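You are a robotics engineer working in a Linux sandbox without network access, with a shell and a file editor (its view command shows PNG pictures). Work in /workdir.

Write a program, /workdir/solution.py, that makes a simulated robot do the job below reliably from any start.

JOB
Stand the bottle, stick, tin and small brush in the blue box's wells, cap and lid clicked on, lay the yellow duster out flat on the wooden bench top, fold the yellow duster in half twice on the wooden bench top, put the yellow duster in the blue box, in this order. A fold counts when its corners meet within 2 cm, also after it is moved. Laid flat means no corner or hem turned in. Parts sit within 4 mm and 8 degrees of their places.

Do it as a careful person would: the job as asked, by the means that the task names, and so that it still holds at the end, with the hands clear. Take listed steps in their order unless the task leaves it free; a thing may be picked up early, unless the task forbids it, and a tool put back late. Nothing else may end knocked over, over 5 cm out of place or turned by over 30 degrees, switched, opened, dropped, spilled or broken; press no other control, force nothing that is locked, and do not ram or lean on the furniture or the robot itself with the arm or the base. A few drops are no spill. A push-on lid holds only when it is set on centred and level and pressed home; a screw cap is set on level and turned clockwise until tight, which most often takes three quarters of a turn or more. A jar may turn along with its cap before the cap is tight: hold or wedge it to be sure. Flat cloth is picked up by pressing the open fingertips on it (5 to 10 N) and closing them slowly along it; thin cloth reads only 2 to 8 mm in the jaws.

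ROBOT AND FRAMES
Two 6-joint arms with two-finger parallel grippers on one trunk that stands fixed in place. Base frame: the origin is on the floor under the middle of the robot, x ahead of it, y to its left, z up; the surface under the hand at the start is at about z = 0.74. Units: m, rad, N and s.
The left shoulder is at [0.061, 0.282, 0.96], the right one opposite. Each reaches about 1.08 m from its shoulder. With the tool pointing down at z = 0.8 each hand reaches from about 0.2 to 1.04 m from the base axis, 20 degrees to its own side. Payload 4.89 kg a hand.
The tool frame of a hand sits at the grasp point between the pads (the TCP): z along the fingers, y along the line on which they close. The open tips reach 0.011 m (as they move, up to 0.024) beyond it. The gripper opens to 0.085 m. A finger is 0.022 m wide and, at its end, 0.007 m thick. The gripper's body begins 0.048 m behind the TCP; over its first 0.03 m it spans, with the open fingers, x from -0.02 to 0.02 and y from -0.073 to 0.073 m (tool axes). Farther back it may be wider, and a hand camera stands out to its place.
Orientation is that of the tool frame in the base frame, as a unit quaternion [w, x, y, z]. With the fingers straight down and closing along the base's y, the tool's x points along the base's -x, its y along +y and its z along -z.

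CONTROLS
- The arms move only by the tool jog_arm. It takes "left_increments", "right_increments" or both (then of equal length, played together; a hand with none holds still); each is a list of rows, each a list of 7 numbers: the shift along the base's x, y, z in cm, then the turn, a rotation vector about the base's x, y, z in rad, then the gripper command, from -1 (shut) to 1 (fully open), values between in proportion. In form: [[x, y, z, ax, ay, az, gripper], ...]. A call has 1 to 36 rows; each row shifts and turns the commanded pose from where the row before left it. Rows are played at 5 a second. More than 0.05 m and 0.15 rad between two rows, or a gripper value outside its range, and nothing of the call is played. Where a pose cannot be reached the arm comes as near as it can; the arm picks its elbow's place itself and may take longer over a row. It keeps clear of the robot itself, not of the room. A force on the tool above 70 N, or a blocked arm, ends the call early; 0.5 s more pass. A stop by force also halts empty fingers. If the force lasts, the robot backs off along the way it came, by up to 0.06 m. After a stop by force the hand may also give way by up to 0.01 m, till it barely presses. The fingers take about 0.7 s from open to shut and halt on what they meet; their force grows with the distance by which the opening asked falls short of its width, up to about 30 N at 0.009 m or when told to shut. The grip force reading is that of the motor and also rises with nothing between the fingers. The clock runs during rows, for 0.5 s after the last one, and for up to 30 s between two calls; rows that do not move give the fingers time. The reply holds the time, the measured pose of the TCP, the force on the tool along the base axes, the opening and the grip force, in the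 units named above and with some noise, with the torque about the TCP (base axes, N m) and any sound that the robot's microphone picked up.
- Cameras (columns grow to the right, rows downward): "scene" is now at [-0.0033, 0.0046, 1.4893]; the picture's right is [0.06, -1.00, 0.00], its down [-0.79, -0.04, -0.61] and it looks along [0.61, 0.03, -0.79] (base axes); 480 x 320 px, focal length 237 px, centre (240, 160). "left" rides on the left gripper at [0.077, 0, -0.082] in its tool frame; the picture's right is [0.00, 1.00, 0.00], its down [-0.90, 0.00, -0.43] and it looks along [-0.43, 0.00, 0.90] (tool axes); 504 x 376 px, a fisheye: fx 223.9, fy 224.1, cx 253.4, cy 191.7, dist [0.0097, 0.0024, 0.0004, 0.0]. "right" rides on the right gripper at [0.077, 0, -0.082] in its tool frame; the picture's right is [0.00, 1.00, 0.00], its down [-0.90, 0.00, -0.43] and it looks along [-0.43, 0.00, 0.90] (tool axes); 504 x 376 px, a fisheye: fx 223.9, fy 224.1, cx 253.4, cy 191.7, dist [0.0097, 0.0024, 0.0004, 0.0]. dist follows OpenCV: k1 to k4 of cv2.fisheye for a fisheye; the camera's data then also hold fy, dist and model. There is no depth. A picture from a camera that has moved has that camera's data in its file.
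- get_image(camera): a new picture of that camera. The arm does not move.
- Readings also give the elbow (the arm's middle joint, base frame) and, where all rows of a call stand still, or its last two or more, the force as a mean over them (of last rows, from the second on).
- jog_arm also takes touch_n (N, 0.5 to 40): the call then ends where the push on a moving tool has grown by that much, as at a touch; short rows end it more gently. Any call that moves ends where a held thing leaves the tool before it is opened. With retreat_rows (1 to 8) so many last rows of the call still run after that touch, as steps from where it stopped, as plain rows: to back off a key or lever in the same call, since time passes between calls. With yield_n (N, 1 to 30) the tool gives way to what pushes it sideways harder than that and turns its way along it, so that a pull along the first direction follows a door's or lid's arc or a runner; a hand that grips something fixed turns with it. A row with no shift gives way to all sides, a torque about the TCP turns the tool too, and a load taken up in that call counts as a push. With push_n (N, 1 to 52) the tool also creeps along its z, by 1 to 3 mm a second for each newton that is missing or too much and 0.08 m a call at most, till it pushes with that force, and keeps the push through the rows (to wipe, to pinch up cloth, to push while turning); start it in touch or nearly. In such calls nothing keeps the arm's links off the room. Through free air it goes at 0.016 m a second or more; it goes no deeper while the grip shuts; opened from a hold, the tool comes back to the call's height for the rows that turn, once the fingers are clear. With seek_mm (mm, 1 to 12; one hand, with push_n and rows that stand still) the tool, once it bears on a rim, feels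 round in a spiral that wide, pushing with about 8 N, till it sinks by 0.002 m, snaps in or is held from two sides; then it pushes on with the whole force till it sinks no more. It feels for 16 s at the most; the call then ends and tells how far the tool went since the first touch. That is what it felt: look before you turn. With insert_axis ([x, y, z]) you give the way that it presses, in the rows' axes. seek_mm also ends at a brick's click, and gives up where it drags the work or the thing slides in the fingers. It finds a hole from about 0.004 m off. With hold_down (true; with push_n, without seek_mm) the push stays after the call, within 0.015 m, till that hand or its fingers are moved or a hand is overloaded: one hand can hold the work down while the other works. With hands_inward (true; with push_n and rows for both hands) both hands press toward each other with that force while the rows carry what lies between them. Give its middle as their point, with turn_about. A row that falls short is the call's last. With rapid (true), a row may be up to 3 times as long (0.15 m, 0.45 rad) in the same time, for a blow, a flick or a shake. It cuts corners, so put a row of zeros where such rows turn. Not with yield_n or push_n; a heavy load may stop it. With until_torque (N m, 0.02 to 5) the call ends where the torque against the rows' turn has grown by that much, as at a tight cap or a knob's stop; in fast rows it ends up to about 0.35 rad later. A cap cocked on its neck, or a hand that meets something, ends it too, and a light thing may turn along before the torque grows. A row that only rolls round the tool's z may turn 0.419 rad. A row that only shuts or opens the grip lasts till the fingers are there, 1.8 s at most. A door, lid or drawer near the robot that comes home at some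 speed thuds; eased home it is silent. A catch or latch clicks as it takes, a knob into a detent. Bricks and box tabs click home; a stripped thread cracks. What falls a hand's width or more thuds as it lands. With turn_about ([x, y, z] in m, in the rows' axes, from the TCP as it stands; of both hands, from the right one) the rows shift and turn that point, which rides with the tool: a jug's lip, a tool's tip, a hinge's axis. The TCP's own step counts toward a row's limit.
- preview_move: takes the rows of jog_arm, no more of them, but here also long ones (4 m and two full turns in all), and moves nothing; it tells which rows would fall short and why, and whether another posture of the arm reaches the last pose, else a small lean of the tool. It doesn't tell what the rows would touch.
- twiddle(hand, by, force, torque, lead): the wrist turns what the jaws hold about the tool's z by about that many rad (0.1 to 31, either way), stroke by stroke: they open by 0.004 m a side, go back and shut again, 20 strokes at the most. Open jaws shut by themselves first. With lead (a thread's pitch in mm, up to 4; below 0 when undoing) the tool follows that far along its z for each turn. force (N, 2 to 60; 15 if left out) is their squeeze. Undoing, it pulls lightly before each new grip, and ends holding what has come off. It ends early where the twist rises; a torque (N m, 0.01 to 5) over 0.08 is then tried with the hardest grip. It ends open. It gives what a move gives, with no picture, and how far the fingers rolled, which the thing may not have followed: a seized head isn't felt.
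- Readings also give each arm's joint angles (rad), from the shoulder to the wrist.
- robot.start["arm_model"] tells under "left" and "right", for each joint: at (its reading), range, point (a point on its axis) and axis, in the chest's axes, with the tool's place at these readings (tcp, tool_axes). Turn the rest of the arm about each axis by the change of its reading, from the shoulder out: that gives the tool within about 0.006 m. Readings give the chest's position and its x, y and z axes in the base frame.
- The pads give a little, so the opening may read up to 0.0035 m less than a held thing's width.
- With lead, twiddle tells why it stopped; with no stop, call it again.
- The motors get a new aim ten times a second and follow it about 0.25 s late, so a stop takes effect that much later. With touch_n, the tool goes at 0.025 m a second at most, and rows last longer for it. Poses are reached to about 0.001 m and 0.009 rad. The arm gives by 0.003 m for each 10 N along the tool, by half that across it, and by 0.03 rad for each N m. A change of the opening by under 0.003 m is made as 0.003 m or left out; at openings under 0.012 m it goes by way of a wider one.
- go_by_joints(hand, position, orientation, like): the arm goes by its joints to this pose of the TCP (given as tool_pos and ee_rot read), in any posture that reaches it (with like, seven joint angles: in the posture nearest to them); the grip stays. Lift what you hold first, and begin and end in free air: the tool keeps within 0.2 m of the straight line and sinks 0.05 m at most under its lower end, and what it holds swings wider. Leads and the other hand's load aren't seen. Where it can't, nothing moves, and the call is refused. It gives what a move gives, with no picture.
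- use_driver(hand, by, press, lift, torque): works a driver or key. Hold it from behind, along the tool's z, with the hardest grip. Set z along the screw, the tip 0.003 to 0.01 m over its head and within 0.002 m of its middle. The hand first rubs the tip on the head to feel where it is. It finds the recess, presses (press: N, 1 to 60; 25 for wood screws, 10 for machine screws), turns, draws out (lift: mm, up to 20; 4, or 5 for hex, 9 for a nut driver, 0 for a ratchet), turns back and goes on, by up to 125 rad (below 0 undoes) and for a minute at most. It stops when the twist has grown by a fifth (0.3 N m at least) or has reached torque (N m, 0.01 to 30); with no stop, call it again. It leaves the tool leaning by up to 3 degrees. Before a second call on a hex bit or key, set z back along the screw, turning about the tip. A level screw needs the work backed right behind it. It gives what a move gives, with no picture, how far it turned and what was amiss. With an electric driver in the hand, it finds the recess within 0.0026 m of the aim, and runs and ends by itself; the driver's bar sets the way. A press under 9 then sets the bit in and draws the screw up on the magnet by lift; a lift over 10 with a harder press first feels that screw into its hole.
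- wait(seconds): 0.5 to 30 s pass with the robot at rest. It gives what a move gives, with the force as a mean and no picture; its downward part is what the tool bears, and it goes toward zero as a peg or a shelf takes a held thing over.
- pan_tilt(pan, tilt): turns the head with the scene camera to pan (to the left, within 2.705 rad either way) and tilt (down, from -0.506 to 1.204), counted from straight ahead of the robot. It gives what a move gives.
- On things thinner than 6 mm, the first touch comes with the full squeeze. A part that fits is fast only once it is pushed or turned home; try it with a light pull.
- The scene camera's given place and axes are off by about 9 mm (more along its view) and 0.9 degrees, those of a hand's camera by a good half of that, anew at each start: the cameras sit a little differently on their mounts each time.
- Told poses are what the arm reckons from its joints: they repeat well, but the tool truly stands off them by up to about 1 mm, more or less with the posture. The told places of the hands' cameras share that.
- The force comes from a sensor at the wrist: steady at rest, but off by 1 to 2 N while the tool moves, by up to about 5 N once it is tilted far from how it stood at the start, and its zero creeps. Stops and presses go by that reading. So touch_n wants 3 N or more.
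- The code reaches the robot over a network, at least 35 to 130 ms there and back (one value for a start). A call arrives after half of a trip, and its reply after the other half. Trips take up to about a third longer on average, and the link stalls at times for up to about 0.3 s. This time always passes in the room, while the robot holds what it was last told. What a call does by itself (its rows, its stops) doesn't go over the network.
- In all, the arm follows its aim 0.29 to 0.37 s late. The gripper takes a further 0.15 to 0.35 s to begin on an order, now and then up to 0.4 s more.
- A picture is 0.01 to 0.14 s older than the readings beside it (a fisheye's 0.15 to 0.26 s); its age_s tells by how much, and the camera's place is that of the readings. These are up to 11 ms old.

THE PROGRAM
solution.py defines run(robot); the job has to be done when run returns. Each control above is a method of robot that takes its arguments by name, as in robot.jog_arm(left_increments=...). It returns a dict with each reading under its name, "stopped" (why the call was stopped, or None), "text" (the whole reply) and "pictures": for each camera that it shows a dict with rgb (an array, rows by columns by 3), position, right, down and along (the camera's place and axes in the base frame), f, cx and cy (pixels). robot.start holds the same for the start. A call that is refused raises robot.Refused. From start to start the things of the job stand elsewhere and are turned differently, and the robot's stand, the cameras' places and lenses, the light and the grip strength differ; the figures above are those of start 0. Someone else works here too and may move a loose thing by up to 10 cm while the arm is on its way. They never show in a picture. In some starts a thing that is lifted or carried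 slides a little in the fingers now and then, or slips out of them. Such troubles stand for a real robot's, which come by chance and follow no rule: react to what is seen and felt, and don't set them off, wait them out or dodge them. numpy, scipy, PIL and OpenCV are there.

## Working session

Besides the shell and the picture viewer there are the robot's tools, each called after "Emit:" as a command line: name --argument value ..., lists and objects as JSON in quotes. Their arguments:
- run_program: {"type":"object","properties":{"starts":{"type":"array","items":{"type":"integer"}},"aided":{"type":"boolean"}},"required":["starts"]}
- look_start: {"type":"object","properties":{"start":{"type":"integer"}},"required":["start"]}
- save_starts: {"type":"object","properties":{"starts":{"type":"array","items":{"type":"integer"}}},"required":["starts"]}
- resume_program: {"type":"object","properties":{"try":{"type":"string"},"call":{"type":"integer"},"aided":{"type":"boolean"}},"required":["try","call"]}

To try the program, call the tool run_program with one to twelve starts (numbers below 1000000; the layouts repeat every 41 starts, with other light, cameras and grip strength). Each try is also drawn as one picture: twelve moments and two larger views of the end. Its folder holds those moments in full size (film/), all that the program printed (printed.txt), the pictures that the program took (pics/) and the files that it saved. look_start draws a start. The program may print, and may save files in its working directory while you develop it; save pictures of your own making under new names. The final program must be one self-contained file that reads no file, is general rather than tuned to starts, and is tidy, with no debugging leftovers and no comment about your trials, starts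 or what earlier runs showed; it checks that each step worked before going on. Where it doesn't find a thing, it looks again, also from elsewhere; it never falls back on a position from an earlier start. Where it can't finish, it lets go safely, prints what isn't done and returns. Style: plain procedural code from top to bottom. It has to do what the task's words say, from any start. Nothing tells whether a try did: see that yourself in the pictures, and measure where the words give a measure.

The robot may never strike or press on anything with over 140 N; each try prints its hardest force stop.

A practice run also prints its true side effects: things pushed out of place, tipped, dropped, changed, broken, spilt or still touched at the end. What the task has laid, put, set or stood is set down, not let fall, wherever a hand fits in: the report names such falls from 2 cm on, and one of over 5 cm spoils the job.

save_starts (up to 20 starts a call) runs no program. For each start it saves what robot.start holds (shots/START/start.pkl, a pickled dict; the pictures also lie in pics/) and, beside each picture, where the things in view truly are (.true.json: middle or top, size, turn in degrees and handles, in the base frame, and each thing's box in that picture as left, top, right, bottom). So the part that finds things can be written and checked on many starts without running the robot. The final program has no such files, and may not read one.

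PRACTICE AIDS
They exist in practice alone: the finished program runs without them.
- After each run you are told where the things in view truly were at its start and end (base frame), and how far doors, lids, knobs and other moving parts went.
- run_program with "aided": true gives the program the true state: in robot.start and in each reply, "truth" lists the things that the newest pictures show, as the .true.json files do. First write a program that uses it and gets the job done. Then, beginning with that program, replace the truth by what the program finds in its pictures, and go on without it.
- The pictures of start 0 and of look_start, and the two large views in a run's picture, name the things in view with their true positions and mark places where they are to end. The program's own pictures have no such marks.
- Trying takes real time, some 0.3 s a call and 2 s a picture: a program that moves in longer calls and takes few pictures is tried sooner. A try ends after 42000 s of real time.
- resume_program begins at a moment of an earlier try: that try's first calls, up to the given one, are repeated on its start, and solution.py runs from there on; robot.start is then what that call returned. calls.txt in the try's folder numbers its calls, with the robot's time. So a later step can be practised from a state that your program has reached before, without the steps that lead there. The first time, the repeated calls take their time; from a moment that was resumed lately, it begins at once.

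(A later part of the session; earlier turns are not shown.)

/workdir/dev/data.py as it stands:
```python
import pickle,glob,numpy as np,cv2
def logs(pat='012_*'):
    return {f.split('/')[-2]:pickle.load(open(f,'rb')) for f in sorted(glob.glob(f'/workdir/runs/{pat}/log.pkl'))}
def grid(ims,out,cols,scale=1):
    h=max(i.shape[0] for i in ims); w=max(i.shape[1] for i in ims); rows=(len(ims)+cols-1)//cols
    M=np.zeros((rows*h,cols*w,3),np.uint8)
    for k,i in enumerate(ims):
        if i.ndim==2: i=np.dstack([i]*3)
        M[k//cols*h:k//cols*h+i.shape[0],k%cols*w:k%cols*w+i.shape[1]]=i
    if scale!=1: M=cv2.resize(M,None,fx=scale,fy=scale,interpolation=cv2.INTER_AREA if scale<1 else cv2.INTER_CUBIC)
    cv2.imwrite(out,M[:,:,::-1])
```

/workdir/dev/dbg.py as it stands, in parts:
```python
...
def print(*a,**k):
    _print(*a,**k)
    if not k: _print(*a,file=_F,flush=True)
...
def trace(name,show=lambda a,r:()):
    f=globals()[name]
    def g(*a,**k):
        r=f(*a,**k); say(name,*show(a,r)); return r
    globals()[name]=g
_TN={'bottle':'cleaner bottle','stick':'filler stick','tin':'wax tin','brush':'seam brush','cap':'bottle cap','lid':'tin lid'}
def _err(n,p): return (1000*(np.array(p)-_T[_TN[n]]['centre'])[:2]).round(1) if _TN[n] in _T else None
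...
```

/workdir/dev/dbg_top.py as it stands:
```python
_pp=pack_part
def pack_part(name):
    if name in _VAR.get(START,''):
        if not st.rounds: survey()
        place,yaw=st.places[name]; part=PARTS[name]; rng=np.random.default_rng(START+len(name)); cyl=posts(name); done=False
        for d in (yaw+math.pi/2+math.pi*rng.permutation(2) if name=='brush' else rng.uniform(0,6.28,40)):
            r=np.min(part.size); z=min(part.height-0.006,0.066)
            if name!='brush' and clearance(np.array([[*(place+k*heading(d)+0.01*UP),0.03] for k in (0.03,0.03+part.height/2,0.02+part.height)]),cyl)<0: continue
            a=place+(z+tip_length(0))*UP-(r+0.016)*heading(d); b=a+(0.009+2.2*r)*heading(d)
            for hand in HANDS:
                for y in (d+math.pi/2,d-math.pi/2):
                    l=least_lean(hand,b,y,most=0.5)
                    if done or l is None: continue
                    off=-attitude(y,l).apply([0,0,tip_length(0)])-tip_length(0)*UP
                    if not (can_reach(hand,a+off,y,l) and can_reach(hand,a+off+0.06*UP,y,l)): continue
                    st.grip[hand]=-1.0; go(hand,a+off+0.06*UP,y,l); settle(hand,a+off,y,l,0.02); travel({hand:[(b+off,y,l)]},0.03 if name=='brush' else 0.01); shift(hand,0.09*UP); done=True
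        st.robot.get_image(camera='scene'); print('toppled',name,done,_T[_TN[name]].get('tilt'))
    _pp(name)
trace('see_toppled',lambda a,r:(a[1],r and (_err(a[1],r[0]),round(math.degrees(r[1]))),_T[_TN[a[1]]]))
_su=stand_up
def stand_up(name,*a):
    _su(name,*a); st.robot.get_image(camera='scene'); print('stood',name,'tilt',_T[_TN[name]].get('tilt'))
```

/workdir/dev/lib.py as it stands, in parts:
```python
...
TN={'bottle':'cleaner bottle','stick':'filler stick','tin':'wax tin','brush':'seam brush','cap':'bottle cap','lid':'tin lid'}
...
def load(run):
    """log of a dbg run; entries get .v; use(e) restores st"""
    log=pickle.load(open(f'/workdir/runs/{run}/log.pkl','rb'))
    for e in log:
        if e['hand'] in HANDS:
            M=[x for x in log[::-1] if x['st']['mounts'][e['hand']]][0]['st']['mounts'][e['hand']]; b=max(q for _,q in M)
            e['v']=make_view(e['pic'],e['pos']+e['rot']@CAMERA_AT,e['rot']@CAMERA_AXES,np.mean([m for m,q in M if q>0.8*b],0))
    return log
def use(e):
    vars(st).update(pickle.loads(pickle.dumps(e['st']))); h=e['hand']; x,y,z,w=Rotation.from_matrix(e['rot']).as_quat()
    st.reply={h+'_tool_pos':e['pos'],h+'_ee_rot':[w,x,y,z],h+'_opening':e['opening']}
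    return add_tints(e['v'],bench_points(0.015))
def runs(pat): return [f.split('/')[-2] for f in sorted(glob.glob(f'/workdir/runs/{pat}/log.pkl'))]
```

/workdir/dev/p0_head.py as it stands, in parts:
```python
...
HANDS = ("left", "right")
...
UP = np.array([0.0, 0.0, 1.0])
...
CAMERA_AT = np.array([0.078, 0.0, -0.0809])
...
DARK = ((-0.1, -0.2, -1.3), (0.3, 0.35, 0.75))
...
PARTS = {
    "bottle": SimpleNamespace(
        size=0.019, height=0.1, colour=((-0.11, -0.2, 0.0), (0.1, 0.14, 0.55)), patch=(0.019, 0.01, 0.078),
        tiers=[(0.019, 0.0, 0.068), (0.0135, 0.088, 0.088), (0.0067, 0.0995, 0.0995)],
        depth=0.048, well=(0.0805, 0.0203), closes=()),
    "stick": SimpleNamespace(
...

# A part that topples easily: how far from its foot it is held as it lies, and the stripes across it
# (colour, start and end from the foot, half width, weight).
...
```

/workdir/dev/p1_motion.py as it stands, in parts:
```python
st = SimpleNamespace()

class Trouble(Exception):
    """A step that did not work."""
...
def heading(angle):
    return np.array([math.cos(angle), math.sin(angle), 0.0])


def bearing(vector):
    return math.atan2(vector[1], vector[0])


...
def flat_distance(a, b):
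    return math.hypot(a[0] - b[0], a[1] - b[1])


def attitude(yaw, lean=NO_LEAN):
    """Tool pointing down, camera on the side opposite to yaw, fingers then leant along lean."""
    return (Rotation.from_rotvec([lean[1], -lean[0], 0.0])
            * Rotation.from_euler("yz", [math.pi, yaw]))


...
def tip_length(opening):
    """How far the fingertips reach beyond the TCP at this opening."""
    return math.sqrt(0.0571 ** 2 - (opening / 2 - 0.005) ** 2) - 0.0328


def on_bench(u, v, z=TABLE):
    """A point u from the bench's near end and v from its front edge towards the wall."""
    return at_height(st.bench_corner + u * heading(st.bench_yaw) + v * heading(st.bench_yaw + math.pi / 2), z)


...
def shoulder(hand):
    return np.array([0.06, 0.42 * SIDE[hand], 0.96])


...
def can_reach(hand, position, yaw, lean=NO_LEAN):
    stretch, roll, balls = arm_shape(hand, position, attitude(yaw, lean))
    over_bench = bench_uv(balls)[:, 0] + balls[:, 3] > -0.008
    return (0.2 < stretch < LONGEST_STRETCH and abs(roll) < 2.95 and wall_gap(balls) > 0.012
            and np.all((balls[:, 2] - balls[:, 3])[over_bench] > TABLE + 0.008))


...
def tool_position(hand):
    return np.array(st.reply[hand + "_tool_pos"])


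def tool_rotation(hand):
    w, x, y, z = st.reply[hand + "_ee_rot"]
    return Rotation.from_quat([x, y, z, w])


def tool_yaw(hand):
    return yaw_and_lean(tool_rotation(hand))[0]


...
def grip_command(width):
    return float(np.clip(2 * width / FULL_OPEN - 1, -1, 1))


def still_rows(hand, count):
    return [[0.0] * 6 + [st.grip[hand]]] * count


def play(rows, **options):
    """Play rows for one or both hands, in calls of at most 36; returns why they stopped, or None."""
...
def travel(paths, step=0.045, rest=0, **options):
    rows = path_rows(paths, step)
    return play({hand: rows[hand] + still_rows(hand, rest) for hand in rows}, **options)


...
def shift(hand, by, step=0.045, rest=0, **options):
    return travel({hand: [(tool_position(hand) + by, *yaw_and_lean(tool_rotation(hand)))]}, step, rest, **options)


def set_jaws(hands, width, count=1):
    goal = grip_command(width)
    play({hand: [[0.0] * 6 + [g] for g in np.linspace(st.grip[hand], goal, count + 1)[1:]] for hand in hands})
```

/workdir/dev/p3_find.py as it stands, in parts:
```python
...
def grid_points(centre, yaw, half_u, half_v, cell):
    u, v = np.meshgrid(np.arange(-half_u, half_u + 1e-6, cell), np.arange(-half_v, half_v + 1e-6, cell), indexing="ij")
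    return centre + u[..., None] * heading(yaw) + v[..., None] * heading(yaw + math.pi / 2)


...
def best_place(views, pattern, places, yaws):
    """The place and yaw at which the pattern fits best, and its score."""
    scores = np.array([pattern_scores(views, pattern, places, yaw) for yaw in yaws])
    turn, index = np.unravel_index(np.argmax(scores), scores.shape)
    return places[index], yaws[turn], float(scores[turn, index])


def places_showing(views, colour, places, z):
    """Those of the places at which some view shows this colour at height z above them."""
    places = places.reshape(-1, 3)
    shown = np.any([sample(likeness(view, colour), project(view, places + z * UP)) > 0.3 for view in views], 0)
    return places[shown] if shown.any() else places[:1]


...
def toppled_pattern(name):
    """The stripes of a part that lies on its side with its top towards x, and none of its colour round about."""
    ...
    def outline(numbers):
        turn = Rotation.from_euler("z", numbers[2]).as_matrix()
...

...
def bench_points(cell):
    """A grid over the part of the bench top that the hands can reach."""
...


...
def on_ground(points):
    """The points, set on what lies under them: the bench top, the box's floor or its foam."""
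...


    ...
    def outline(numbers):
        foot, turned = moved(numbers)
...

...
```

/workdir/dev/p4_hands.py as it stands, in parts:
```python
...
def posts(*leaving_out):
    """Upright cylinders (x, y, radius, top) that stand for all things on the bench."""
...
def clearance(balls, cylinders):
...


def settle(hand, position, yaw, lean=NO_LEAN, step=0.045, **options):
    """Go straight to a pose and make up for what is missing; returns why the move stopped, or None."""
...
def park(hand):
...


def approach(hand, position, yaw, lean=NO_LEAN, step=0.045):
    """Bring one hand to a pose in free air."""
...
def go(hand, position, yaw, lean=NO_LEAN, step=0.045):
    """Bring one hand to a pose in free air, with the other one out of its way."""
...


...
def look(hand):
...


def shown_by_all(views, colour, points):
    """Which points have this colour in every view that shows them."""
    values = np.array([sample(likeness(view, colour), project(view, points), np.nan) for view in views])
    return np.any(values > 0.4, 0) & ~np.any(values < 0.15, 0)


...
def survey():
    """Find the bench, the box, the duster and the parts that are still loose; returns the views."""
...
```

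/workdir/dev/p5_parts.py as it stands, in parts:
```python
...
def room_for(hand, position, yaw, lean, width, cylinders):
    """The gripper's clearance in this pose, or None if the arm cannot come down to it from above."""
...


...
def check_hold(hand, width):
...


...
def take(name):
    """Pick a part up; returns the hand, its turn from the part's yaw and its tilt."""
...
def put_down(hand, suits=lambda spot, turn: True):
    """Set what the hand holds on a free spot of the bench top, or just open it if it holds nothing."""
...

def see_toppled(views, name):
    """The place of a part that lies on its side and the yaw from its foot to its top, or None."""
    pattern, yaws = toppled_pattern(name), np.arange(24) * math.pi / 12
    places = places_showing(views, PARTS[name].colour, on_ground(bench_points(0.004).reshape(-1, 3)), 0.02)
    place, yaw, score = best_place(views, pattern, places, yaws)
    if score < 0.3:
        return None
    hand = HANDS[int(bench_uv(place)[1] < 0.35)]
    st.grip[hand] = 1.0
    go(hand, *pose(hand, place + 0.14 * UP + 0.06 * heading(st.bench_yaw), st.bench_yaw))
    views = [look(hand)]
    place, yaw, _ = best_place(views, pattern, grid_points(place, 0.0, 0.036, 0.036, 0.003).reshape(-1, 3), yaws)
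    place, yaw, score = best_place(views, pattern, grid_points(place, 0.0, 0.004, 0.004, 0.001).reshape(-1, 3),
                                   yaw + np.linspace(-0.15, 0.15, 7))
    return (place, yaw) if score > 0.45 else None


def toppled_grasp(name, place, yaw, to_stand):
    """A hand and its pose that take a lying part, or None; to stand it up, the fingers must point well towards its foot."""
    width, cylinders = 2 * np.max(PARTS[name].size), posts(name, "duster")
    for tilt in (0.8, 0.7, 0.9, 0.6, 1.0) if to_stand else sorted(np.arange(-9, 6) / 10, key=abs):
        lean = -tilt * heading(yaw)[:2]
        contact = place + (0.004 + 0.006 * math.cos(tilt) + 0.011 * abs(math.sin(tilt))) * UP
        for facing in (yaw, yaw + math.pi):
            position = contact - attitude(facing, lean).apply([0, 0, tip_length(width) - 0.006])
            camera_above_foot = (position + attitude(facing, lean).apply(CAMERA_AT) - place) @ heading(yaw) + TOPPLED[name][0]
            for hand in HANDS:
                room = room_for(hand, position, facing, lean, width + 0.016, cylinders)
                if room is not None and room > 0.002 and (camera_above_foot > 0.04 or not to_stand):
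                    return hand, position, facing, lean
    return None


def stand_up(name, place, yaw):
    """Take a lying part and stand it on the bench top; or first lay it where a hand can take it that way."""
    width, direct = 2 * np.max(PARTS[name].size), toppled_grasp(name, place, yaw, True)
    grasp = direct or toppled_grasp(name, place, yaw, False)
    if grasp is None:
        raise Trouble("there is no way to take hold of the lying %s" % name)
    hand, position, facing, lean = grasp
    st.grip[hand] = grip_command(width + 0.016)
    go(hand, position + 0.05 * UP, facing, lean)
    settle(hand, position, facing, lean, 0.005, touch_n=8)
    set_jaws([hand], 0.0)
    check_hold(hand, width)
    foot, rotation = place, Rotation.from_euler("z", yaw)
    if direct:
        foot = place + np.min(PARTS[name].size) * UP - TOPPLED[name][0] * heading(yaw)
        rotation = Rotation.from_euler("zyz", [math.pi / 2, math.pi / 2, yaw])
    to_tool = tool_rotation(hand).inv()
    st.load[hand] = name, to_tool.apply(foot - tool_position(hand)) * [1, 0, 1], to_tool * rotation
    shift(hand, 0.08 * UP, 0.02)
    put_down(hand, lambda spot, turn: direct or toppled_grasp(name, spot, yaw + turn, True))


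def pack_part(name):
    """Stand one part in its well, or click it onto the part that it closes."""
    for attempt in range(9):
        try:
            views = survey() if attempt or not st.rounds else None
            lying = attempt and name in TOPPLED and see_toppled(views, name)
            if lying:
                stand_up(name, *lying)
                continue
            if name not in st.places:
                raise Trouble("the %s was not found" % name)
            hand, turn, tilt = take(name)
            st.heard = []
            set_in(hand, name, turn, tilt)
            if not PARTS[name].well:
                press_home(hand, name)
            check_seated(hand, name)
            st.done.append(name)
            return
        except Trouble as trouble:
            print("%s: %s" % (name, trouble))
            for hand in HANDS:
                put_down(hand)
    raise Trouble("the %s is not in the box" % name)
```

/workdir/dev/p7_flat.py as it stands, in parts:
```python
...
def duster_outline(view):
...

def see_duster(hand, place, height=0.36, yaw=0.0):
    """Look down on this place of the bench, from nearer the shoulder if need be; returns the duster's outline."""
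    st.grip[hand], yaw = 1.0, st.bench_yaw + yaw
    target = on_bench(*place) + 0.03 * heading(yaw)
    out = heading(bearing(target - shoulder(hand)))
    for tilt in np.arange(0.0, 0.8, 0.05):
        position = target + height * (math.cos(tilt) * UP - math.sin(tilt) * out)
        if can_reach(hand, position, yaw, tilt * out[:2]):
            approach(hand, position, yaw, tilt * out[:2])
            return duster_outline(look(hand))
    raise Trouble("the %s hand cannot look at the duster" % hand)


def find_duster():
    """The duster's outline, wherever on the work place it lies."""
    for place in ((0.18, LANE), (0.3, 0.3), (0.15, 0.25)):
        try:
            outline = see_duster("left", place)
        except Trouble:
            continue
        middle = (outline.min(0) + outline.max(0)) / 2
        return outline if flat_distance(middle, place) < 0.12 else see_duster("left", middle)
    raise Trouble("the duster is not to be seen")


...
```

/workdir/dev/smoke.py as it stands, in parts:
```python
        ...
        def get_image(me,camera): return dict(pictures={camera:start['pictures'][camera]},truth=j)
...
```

```bash
cd /workdir/dev; sed -n '/^def placed/,/^def find_box/p' p3_find.py | head -90; grep -h "slipped" -A1 ../runs/04[0-7]*/printed.txt | grep -v duster | grep -E "^(bottle|stick|tin|brush|cap|lid)" | sort | uniq -c; python3 - <<'E'
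from lib import *
for r in runs('04[0-7]*'):
    log=pickle.load(open(f'/workdir/runs/{r}/log.pkl','rb'))
    t={(n,e['truth'][TN[n]].get('tilt')) for e in log for n in TN if TN[n] in e['truth'] and (e['truth'][TN[n]].get('tilt') or 0)>30}
    if t: print(r,t)
E
rm -f /tmp/m.png; python3 raw.py 0,0,504,376 0.7 4 048s2:25,26,27,28
```

```text
def placed(points, places, yaws):
    """The points of a thing, for each of its places and yaws."""
    cos, sin = np.cos(yaws)[..., None], np.sin(yaws)[..., None]
    x, y, z = points.T
    return places[..., None, :] + np.stack([cos * x - sin * y, sin * x + cos * y, z + 0 * cos], -1)


def pattern_scores(views, pattern, places, yaw):
    """How well the views show a pattern of (colour, points, weight) at each place; with no yaw it faces each camera."""
    scores = 0.0
    for colour, points, weight in pattern:
        values = []
        for view in views:
            to_camera = view.position - places
            yaws = np.arctan2(to_camera[..., 1], to_camera[..., 0]) if yaw is None else np.array(yaw)
            values.append(sample(likeness(view, colour), project(view, placed(points, places, yaws)), np.nan))
        values = np.concatenate(values, -1)
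        scores += weight * np.nansum(values, -1) / (np.isfinite(values).sum(-1) + 0.25 * len(points))
    return scores


def best_place(views, pattern, places, yaws):
    """The place and yaw at which the pattern fits best, and its score."""
    scores = np.array([pattern_scores(views, pattern, places, yaw) for yaw in yaws])
    turn, index = np.unravel_index(np.argmax(scores), scores.shape)
    return places[index], yaws[turn], float(scores[turn, index])


def places_showing(views, colour, places, z):
    """Those of the places at which some view shows this colour at height z above them."""
    places = places.reshape(-1, 3)
    shown = np.any([sample(likeness(view, colour), project(view, places + z * UP)) > 0.3 for view in views], 0)
    return places[shown] if shown.any() else places[:1]


def silhouette(tiers, eye, count=32):
    """The outline of a part, in its own axes, as seen from the eye."""
    pieces = []
    for size, low, high in tiers:
        points, tangents, outward = rim(size, high, count)
        points[np.sum(outward * (eye - points), 1) > 0, 2] = low
        pieces.append((points, tangents, outward))
        if high > low and not np.ndim(size) and math.hypot(eye[0], eye[1]) > 1.5 * size:
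            sides = [heading(bearing(eye) + s * math.acos(size / math.hypot(eye[0], eye[1]))) for s in (-1, 1)]
            pieces.append(straight_edges([(size * s + low * UP, size * s + high * UP, s) for s in sides], count // 6))
    edges = joined(*pieces)
    for size, _, high in tiers[1:]:
        share = (high - edges[0][:, 2:]) / (eye[2] - edges[0][:, 2:])
        shown = (share[:, 0] <= 0) | (np.hypot(*(edges[0] + share * (eye - edges[0]))[:, :2].T) > size + 0.001)
        edges = [column[shown] for column in edges]
    return edges


def part_pattern(part):
    """The part's colour within its patch and none of it round about."""
    size, low, high = part.patch
    points, _, outward = silhouette([part.patch], np.array([0.3, 0.0, 0.3]), 12)
    middle = (low + high) / 2 * UP
    inside = np.r_[points - 0.002 * outward, middle + (points - middle) * 0.5]
    outside = np.r_[points + 0.003 * outward, points + 0.009 * outward]
    pattern = [(part.colour, inside, 1.0), (part.colour, outside, -1.5)]
    if part is PARTS["tin"]:
        pattern += [(BROWN, rim(0.024, 0.018, 12)[0][[0, 1, -2, -1]], 0.4), (YELLOW, outside, -0.5)]
    return pattern


def toppled_pattern(name):
    """The stripes of a part that lies on its side with its top towards x, and none of its colour round about."""
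    (grip, stripes), part = TOPPLED[name], PARTS[name]
    z = 2 * part.size[1] if np.ndim(part.size) else 1.2 * part.size
    pattern, outside = [], []
    for colour, start, end, half, weight in stripes:
        along, across = np.linspace(start + 0.002, end - 0.002, 5) - grip, np.linspace(-0.75, 0.75, 4) * half
        pattern.append((colour, np.array([[x, y, z] for x in along for y in across]), weight))
        outside += [[x, side * (half + gap), z] for x in along for side in (-1, 1) for gap in (0.004, 0.01)]
    outside += [[x - grip, y, z] for x in (-0.009, -0.004, part.height + 0.004, part.height + 0.009) for y in across]
    return pattern + [(colour, np.array(outside), -1.5 * weight) for colour, *_, weight in stripes]


def box_pattern():
    floor = grid_points(np.array([-0.04, 0.0, 0.005]), 0.0, 0.08, 0.08, 0.04).reshape(-1, 3)
    foam = grid_points(np.array([WELL_LINE, 0.0, FOAM]), 0.0, 0.02, 0.1, 0.04).reshape(-1, 3)
    return [(BLUE, floor, 1.0), (BLUE, foam, -0.5), (GREY_FOAM, foam, 0.5),
            (BLUE, rim(np.add(BOX, 0.012), 0.02, 24)[0], -1.0), (WOOD, rim(np.subtract(BOX, 0.01), 0.02, 24)[0], -1.0)]


def bench_outline():
    """The near end and the front edge of the bench top, from the corner between them."""
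    return straight_edges([((0, 0, 0), (0, BENCH_WIDTH, 0), (-1, 0, 0)), ((0, 0, 0), (0.8, 0, 0), (0, -1, 0))], 24)

      3 brush: it slipped out of the fingers
      1 brush: the part is not in the right hand
      1 lid: it slipped out of the fingers
      1 stick: it slipped out of the fingers
044_start39 {('brush', 90)}
047_start2 {('brush', 90)}
```

View /tmp/m.png

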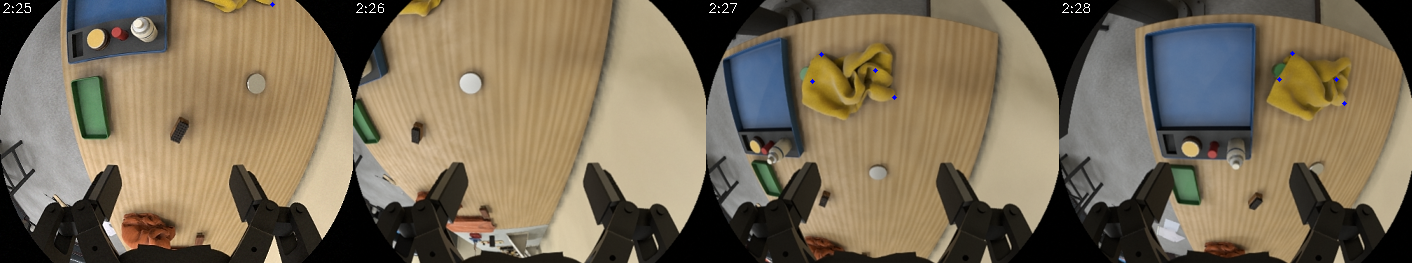

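```bash
cd /workdir/dev; python3 - <<'E'
s=open('p0_head.py').read()
a=s.index('# A part that topples easily'); b=s.index('st = SimpleNamespace()')
s=s[:a]+'''# The ways in which a part may lie toppled: how far from its foot end it is then held, how high its upper
# side is, and the stripes across that side (colour, start and end from the foot end, half width, weight).
TOPPLED = {
    "bottle": [(0.046, 0.023, [(PARTS["bottle"].colour, 0.002, 0.072, 0.019, 0.75),
                               (PARTS["bottle"].colour, 0.078, 0.1, 0.009, 0.25)])],
    "stick": [(0.034, 0.013, [(DARK, 0.0, 0.007, 0.01, 0.25), (PARTS["stick"].colour, 0.008, 0.058, 0.0105, 0.75)])],
    "brush": [(0.024, 0.027, [(DARK, 0.0, 0.016, 0.026, 0.5), (PARTS["brush"].colour, 0.017, 0.034, 0.0275, 0.5)]),
              (0.0135, 0.031, [(DARK, 0.001, 0.026, 0.026, 1.0)])],
}

'''+s[b:]
open('p0_head.py','w').write(s)

s=open('p3_find.py').read()
a=s.index('def toppled_pattern'); b=s.index('def box_pattern')
s=s[:a]+'''def toppled_pattern(grip, z, stripes):
    """The stripes of a part that lies with its foot end towards -x, and none of their colours round about."""
    pattern, outside = [], []
    for colour, start, end, half, weight in stripes:
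        along, across = np.linspace(start + 0.002, end - 0.002, 5) - grip, np.linspace(-0.75, 0.75, 4) * half
        pattern.append((colour, np.array([[x, y, z] for x in along for y in across]), weight))
        outside += [[x, side * (half + gap), z] for x in along for side in (-1, 1) for gap in (0.004, 0.01)]
    outside += [[x - grip, y, z] for x in (-0.009, -0.004, end + 0.004, end + 0.009) for y in across]
    return pattern + [(colour, np.array(outside), -1.5 * weight) for colour, *_, weight in stripes]


'''+s[b:]
open('p3_find.py','w').write(s)

s=open('p4_hands.py').read()
s=s.replace('''def shown_by_all(''','''def look_at(hand, point, distance, yaw):
    """Look down on a point with the fingers open, from nearer the shoulder if need be."""
    st.grip[hand] = 1.0
    target, out = point + 0.03 * heading(yaw), heading(bearing(point - shoulder(hand)))
    for tilt in np.arange(0.0, 0.9, 0.05):
        position = target + distance * (math.cos(tilt) * UP - math.sin(tilt) * out)
        if can_reach(hand, position, yaw, tilt * out[:2]):
            approach(hand, position, yaw, tilt * out[:2])
            return look(hand)
    raise Trouble("the %s hand cannot look at %s" % (hand, np.round(point, 2)))


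def shown_by_all(''')
open('p4_hands.py','w').write(s)

s=open('p7_flat.py').read()
a=s.index('def see_duster'); b=s.index('def find_duster')
s=s[:a]+'''def see_duster(hand, place, height=0.36, yaw=0.0):
    """Look down on this place of the bench; returns the duster's outline."""
    return duster_outline(look_at(hand, on_bench(*place), height, st.bench_yaw + yaw))


'''+s[b:]
open('p7_flat.py','w').write(s)

s=open('p5_parts.py').read()
a=s.index('def see_toppled'); b=s.index('def pack_part')
s=s[:a]+'''def best_lie(views, name, places, yaws):
    """The score, place, yaw and holding distance of the way in which the views most likely show a part lying."""
    found = [(best_place(views, toppled_pattern(*lie), places.reshape(-1, 3), yaws), lie[0]) for lie in TOPPLED[name]]
    (place, yaw, score), grip = max(found, key=lambda option: option[0][2])
    return score, place, yaw, grip


def see_toppled(views, name):
    """For a toppled part: where to hold it, the yaw from its foot end to there, and how far that is; else None."""
    places, yaws = on_ground(bench_points(0.004).reshape(-1, 3)), np.arange(24) * math.pi / 12
    places = np.concatenate([places_showing(views, stripes[-1][0], places, z) for _, z, stripes in TOPPLED[name]])
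    score, place, _, _ = best_lie(views, name, places, yaws)
    if score < 0.3:
        return None
    hand = min(HANDS, key=lambda hand: flat_distance(shoulder(hand), place))
    park(HANDS[hand == "left"])
    views = [look_at(hand, place + 0.02 * heading(st.bench_yaw), 0.15, st.bench_yaw)]
    _, place, yaw, _ = best_lie(views, name, grid_points(place, 0.0, 0.036, 0.036, 0.003), yaws)
    score, *lie = best_lie(views, name, grid_points(place, 0.0, 0.004, 0.004, 0.001), yaw + np.linspace(-0.15, 0.15, 7))
    return lie if score > 0.45 else None


def toppled_grasp(name, place, yaw, grip, to_stand):
    """A hand and its pose that take a lying part, or None; to stand it up, the fingers must point well towards its foot."""
    width, cylinders = 2 * np.max(PARTS[name].size), posts(name, "duster")
    for tilt in (0.8, 0.7, 0.9, 0.6, 1.0) if to_stand else sorted(np.arange(-9, 6) / 10, key=abs):
        lean = -tilt * heading(yaw)[:2]
        contact = place + (0.004 + 0.006 * math.cos(tilt) + 0.011 * abs(math.sin(tilt))) * UP
        for facing in (yaw, yaw + math.pi):
            position = contact - attitude(facing, lean).apply([0, 0, tip_length(width) - 0.006])
            camera_above_foot = (position + attitude(facing, lean).apply(CAMERA_AT) - place) @ heading(yaw) + grip
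            for hand in HANDS:
                room = room_for(hand, position, facing, lean, width + 0.016, cylinders)
                if room is not None and room > 0.002 and (camera_above_foot > 0.04 or not to_stand):
                    return hand, position, facing, lean
    return None


def stand_up(name, place, yaw, grip):
    """Take a lying part and stand it on its foot end; or first lay it where a hand can take it that way."""
    width, direct = 2 * np.max(PARTS[name].size), toppled_grasp(name, place, yaw, grip, True)
    grasp = direct or toppled_grasp(name, place, yaw, grip, False)
    if grasp is None:
        raise Trouble("there is no way to take hold of the lying %s" % name)
    hand, position, facing, lean = grasp
    st.grip[hand] = grip_command(width + 0.016)
    go(hand, position + 0.05 * UP, facing, lean)
    settle(hand, position, facing, lean, 0.005, touch_n=8)
    set_jaws([hand], 0.0)
    check_hold(hand, width)
    foot, rotation = place, Rotation.from_euler("z", yaw)
    if direct:
        foot = place + np.min(PARTS[name].size) * UP - grip * heading(yaw)
        rotation = Rotation.from_euler("zyz", [math.pi / 2, math.pi / 2, yaw])
    to_tool = tool_rotation(hand).inv()
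    st.load[hand] = name, to_tool.apply(foot - tool_position(hand)) * [1, 0, 1], to_tool * rotation
    shift(hand, 0.08 * UP, 0.02)
    put_down(hand, lambda spot, turn: direct or toppled_grasp(name, spot, yaw + turn, grip, True))


'''+s[b:]
open('p5_parts.py','w').write(s)

open('dbg_top.py','w').write('''_pp=pack_part
def pack_part(name):
    if name in _VAR.get(START,''):
        if not st.rounds: survey()
        place,yaw=st.places[name]
        try:
            if name=='brush':
                for y in (yaw+math.pi/2,yaw-math.pi/2):
                    if toppled_grasp(name,place,y,0.0135,True): _su(name,place,y,0.0135); break
                if '2' in _VAR[START]:
                    l=see_toppled(survey(),name)
                    if l and toppled_grasp(name,l[0],l[1]+math.pi,0.01,True): _su(name,l[0],l[1]+math.pi,0.01)
            else:
                hand,turn,tilt=take(name); shift(hand,0.03*UP); cyl=posts(name); h=PARTS[name].height; done=False
                for dy in np.random.default_rng(START).permutation(12)*0.52:
                    for t in (0.55,-0.55):
                        y=tool_yaw(hand)+dy; p=tool_position(hand); l=(tilt+t)*heading(y)[:2]; d=-np.sign(t)*heading(y)
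                        if not done and can_reach(hand,p-0.035*UP,y,l) and can_reach(hand,p,y,l) and abs(tilt+t)<0.9 and clearance(np.array([[*(place+k*d+0.01*UP),0.028] for k in (0.0,h/2,0.7*h)]),cyl)>0:
                            travel({hand:[(p,y,l)]},0.02); play({hand:[[0,0,-0.3,0,0,0,-1.0]]*20},touch_n=4); st.load[hand]=None; set_jaws([hand],0.07); play({hand:still_rows(hand,4)}); shift(hand,0.09*UP); done=True
                if not done: put_down(hand)
        except Trouble as t: print('dev',t); [put_down(h) for h in HANDS]
        [park(h) for h in HANDS]; st.robot.get_image(camera='scene'); print('toppled',name,_T[_TN[name]].get('tilt')); st.places.pop(name,None)
    _pp(name)
trace('see_toppled',lambda a,r:(a[1],r and (_err(a[1],r[0]),round(math.degrees(r[1])),r[2]),_T[_TN[a[1]]]['yaw'],_T[_TN[a[1]]]['tilt']))
trace('best_lie',lambda a,r:(r[0],r[3]))
_su=stand_up
def stand_up(name,*a):
    _su(name,*a); st.robot.get_image(camera='scene'); print('stood',name,'tilt',_T[_TN[name]].get('tilt'))
''')
E
cat > t23.py <<'E'
from lib import *
def test(r,idx,name):
    log=load(r); views=[use(log[i]) for i in idx]; T=log[idx[-1]]['truth'][TN[name]]
    places, yaws = on_ground(bench_points(0.004).reshape(-1, 3)), np.arange(24) * math.pi / 12
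    places = np.concatenate([places_showing(views, stripes[-1][0], places, z) for _, z, stripes in TOPPLED[name]])
    out=[]
    for lie in TOPPLED[name]:
        p,y,s=best_place(views,toppled_pattern(*lie),places,yaws); out+=[round(s,2),(1000*(p-T['centre'])[:2]).round().tolist(),round(math.degrees(y))]
    print(r,name,len(places),out,T['yaw'],T['tilt'])
test('048_start2',[25,26,27,28],'brush'); test('048_start2',[30,31,32,33],'brush'); test('048_start2',[0,1,2,3],'brush')
log=load('047_start2'); idx=[i for i,e in enumerate(log) if 'survey' in e['tag']]; test('047_start2',idx[-4:],'brush')
for r in ('048_start0','048_start5','048_start39'): test(r,[0,1,2,3],'brush')
E
time python3 t23.py
```

```text
Traceback (most recent call last):
  File "<stdin>", line 2, in <module>
ValueError: substring not found
Traceback (most recent call last):
  File "/workdir/dev/t23.py", line 10, in <module>
    test('048_start2',[25,26,27,28],'brush'); test('048_start2',[30,31,32,33],'brush'); test('048_start2',[0,1,2,3],'brush')
    ~~~~^^^^^^^^^^^^^^^^^^^^^^^^^^^^^^^^^^^^
  File "/workdir/dev/t23.py", line 5, in test
    places = np.concatenate([places_showing(views, stripes[-1][0], places, z) for _, z, stripes in TOPPLED[name]])
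                                                                                  ^^^^^^^^^^^^^
TypeError: cannot unpack non-iterable float object

real	0m1.088s
user	0m0.984s
sys	0m0.220s
```

```bash
cd /workdir/dev; tail -22 p0_head.py | cut -c1-120; wc -l p0_head.py; grep -c . old_p0_048.py; grep -n "HANG\|SCOOP" p0_head.py | cut -c1-60
```

```text
    "brush": SimpleNamespace(
        size=(0.0275, 0.0135), height=0.034, colour=((0.16, 0.1, -0.25), (0.105, 0.2, 0.65)), patch=((0.0275, 0.0135), 0
        tiers=[((0.0275, 0.0135), 0.017, 0.032)],
        depth=0.013, well=(-0.0856, (0.0289, 0.0149)), closes=()),
    "cap": SimpleNamespace(
        size=0.017, height=0.027, colour=((-0.55, 0.1, -0.4), (0.36, 0.3, 0.9)), patch=(0.017, 0.0, 0.027),
        tiers=[(0.0166, 0.0, 0.0265), (0.0166, 0.0265, 0.0265)],
        depth=0.016, well=None, closes=("bottle", 0.078)),
    "lid": SimpleNamespace(
        size=0.025, height=0.011, colour=((-0.14, -0.24, 0.2), (0.1, 0.17, 0.5)), patch=(0.025, 0.011, 0.011),
        tiers=[(0.0243, 0.009, 0.0102)],
        depth=0.008, well=None, closes=("tin", 0.03)),
}

# A part that topples easily: how far from its foot it is held as it lies, and the stripes across it
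# (colour, start and end from the foot, half width, weight).
TOPPLED = {
    "bottle": (0.046, [(PARTS["bottle"].colour, 0.002, 0.072, 0.019, 0.75), (PARTS["bottle"].colour, 0.078, 0.099, 0.009
    "stick": (0.034, [(DARK, 0.0, 0.007, 0.01, 0.25), (PARTS["stick"].colour, 0.008, 0.058, 0.0105, 0.75)]),
    "brush": (0.024, [(DARK, 0.0, 0.016, 0.026, 0.5), (PARTS["brush"].colour, 0.017, 0.034, 0.0275, 0.5)]),
}

87 p0_head.py
78
31:OVERHANG = 0.016
39:SCOOP = ((-0.004, -0.028), (-0.005, -0.016), (-0.011, -0.
```

```bash
cd /workdir/dev; python3 - <<'E'
s=open('p0_head.py').read()
a=s.index('# A part that topples easily')
s=s[:a]+'''# The ways in which a part may lie toppled: how far from its foot end it is then held, how high its upper
# side is, and the stripes across that side (colour, start and end from the foot end, half width, weight).
TOPPLED = {
    "bottle": [(0.046, 0.023, [(PARTS["bottle"].colour, 0.002, 0.072, 0.019, 0.75),
                               (PARTS["bottle"].colour, 0.078, 0.1, 0.009, 0.25)])],
    "stick": [(0.034, 0.013, [(DARK, 0.0, 0.007, 0.01, 0.25), (PARTS["stick"].colour, 0.008, 0.058, 0.0105, 0.75)])],
    "brush": [(0.024, 0.027, [(DARK, 0.0, 0.016, 0.026, 0.5), (PARTS["brush"].colour, 0.017, 0.034, 0.0275, 0.5)]),
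              (0.0135, 0.031, [(DARK, 0.001, 0.026, 0.026, 1.0)])],
}

'''
open('p0_head.py','w').write(s)

s=open('p3_find.py').read()
a=s.index('def toppled_pattern'); b=s.index('def box_pattern')
s=s[:a]+'''def toppled_pattern(grip, z, stripes):
    """The stripes of a part that lies with its foot end towards -x, and none of their colours round about."""
    pattern, outside = [], []
    for colour, start, end, half, weight in stripes:
        along, across = np.linspace(start + 0.002, end - 0.002, 5) - grip, np.linspace(-0.75, 0.75, 4) * half
        pattern.append((colour, np.array([[x, y, z] for x in along for y in across]), weight))
        outside += [[x, side * (half + gap), z] for x in along for side in (-1, 1) for gap in (0.004, 0.01)]
    outside += [[x - grip, y, z] for x in (-0.009, -0.004, end + 0.004, end + 0.009) for y in across]
    return pattern + [(colour, np.array(outside), -1.5 * weight) for colour, *_, weight in stripes]


'''+s[b:]
open('p3_find.py','w').write(s)

s=open('p4_hands.py').read()
s=s.replace('''def shown_by_all(''','''def look_at(hand, point, distance, yaw):
    """Look down on a point with the fingers open, from nearer the shoulder if need be."""
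    st.grip[hand] = 1.0
    target, out = point + 0.03 * heading(yaw), heading(bearing(point - shoulder(hand)))
    for tilt in np.arange(0.0, 0.9, 0.05):
        position = target + distance * (math.cos(tilt) * UP - math.sin(tilt) * out)
        if can_reach(hand, position, yaw, tilt * out[:2]):
            approach(hand, position, yaw, tilt * out[:2])
            return look(hand)
    raise Trouble("the %s hand cannot look at %s" % (hand, np.round(point, 2)))


def shown_by_all(''')
open('p4_hands.py','w').write(s)

s=open('p7_flat.py').read()
a=s.index('def see_duster'); b=s.index('def find_duster')
s=s[:a]+'''def see_duster(hand, place, height=0.36, yaw=0.0):
    """Look down on this place of the bench; returns the duster's outline."""
    return duster_outline(look_at(hand, on_bench(*place), height, st.bench_yaw + yaw))


'''+s[b:]
open('p7_flat.py','w').write(s)

s=open('p5_parts.py').read()
a=s.index('def see_toppled'); b=s.index('def toppled_grasp')
s=s[:a]+'''def best_lie(views, name, places, yaws):
    """The score, place, yaw and holding distance of the way in which the views most likely show a part lying."""
    found = [(best_place(views, toppled_pattern(*lie), places.reshape(-1, 3), yaws), lie[0]) for lie in TOPPLED[name]]
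    (place, yaw, score), grip = max(found, key=lambda option: option[0][2])
    return score, place, yaw, grip


def see_toppled(views, name):
    """For a toppled part: where to hold it, the yaw from its foot end to there, and how far that is; else None."""
    places, yaws = on_ground(bench_points(0.004).reshape(-1, 3)), np.arange(24) * math.pi / 12
    places = np.concatenate([places_showing(views, stripes[-1][0], places, z) for _, z, stripes in TOPPLED[name]])
    score, place, _, _ = best_lie(views, name, places, yaws)
    if score < 0.3:
        return None
    hand = min(HANDS, key=lambda hand: flat_distance(shoulder(hand), place))
    park(HANDS[hand == "left"])
    views = [look_at(hand, place + 0.02 * heading(st.bench_yaw), 0.15, st.bench_yaw)]
    _, place, yaw, _ = best_lie(views, name, grid_points(place, 0.0, 0.036, 0.036, 0.003), yaws)
    score, *lie = best_lie(views, name, grid_points(place, 0.0, 0.004, 0.004, 0.001), yaw + np.linspace(-0.15, 0.15, 7))
    return lie if score > 0.45 else None


'''+s[b:]
for x,y in (("toppled_grasp(name, place, yaw, to_stand)","toppled_grasp(name, place, yaw, grip, to_stand)"),("+ TOPPLED[name][0]","+ grip"),("- TOPPLED[name][0] *","- grip *"),
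 ("def stand_up(name, place, yaw)","def stand_up(name, place, yaw, grip)"),("and stand it on the bench top; or","and stand it on its foot end; or"),("toppled_grasp(name, place, yaw, True)","toppled_grasp(name, place, yaw, grip, True)"),
 ("toppled_grasp(name, place, yaw, False)","toppled_grasp(name, place, yaw, grip, False)"),("yaw + turn, True))","yaw + turn, grip, True))")):
    assert x in s,x; s=s.replace(x,y)
open('p5_parts.py','w').write(s)

open('dbg_top.py','w').write('''_pp=pack_part
def pack_part(name):
    if name in _VAR.get(START,''):
        if not st.rounds: survey()
        place,yaw=st.places[name]
        try:
            if name=='brush':
                for y in (yaw+math.pi/2,yaw-math.pi/2):
                    if toppled_grasp(name,place,y,0.0135,True): _su(name,place,y,0.0135); break
                if '2' in _VAR[START]:
                    l=see_toppled(survey(),name)
                    if l and toppled_grasp(name,l[0],l[1]+math.pi,0.01,True): _su(name,l[0],l[1]+math.pi,0.01)
            else:
                hand,turn,tilt=take(name); shift(hand,0.03*UP); cyl=posts(name); h=PARTS[name].height; done=False
                for dy in np.random.default_rng(START).permutation(12)*0.52:
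                    for t in (0.55,-0.55):
                        y=tool_yaw(hand)+dy; p=tool_position(hand); l=(tilt+t)*heading(y)[:2]; d=-np.sign(t)*heading(y)
                        if not done and can_reach(hand,p-0.035*UP,y,l) and can_reach(hand,p,y,l) and abs(tilt+t)<0.9 and clearance(np.array([[*(place+k*d+0.01*UP),0.028] for k in (0.0,h/2,0.7*h)]),cyl)>0:
                            travel({hand:[(p,y,l)]},0.02); play({hand:[[0,0,-0.3,0,0,0,-1.0]]*20},touch_n=4); st.load[hand]=None; set_jaws([hand],0.07); play({hand:still_rows(hand,4)}); shift(hand,0.09*UP); done=True
                if not done: put_down(hand)
        except Trouble as t: print('dev',t); [put_down(h) for h in HANDS]
        [park(h) for h in HANDS]; st.robot.get_image(camera='scene'); print('toppled',name,_T[_TN[name]].get('tilt')); st.places.pop(name,None)
    _pp(name)
trace('see_toppled',lambda a,r:(a[1],r and (_err(a[1],r[0]),round(math.degrees(r[1])),r[2]),_T[_TN[a[1]]]['yaw'],_T[_TN[a[1]]]['tilt']))
trace('best_lie',lambda a,r:(r[0],r[3]))
_su=stand_up
def stand_up(name,*a):
    _su(name,*a); st.robot.get_image(camera='scene'); print('stood',name,'tilt',_T[_TN[name]].get('tilt'))
''')
E
time python3 t23.py
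```

```text
048_start2 brush 5539 [0.33, [-13.0, -11.0], 210, 0.59, [1.0, 3.0], 15] 108.0 180
048_start2 brush 5463 [0.34, [15.0, -0.0], 15, 0.62, [1.0, 3.0], 15] 108.0 180
048_start2 brush 5721 [0.25, [-12.0, 20.0], 255, 0.18, [-160.0, 212.0], 105] 104.0 0
047_start2 brush 5408 [0.53, [2.0, 6.0], 15, 0.33, [-18.0, 8.0], 15] 111.0 90
048_start0 brush 6028 [0.28, [6.0, -1.0], 165, 0.3, [-361.0, -80.0], 75] 68.0 0
048_start5 brush 5684 [0.29, [-9.0, -4.0], 30, 0.3, [-209.0, -128.0], 180] 113.0 0
048_start39 brush 4229 [0.35, [-10.0, -4.0], 30, 0.21, [-293.0, 12.0], 120] -44.0 0
real	2m9.725s
user	1m58.038s
sys	0m16.079s
```

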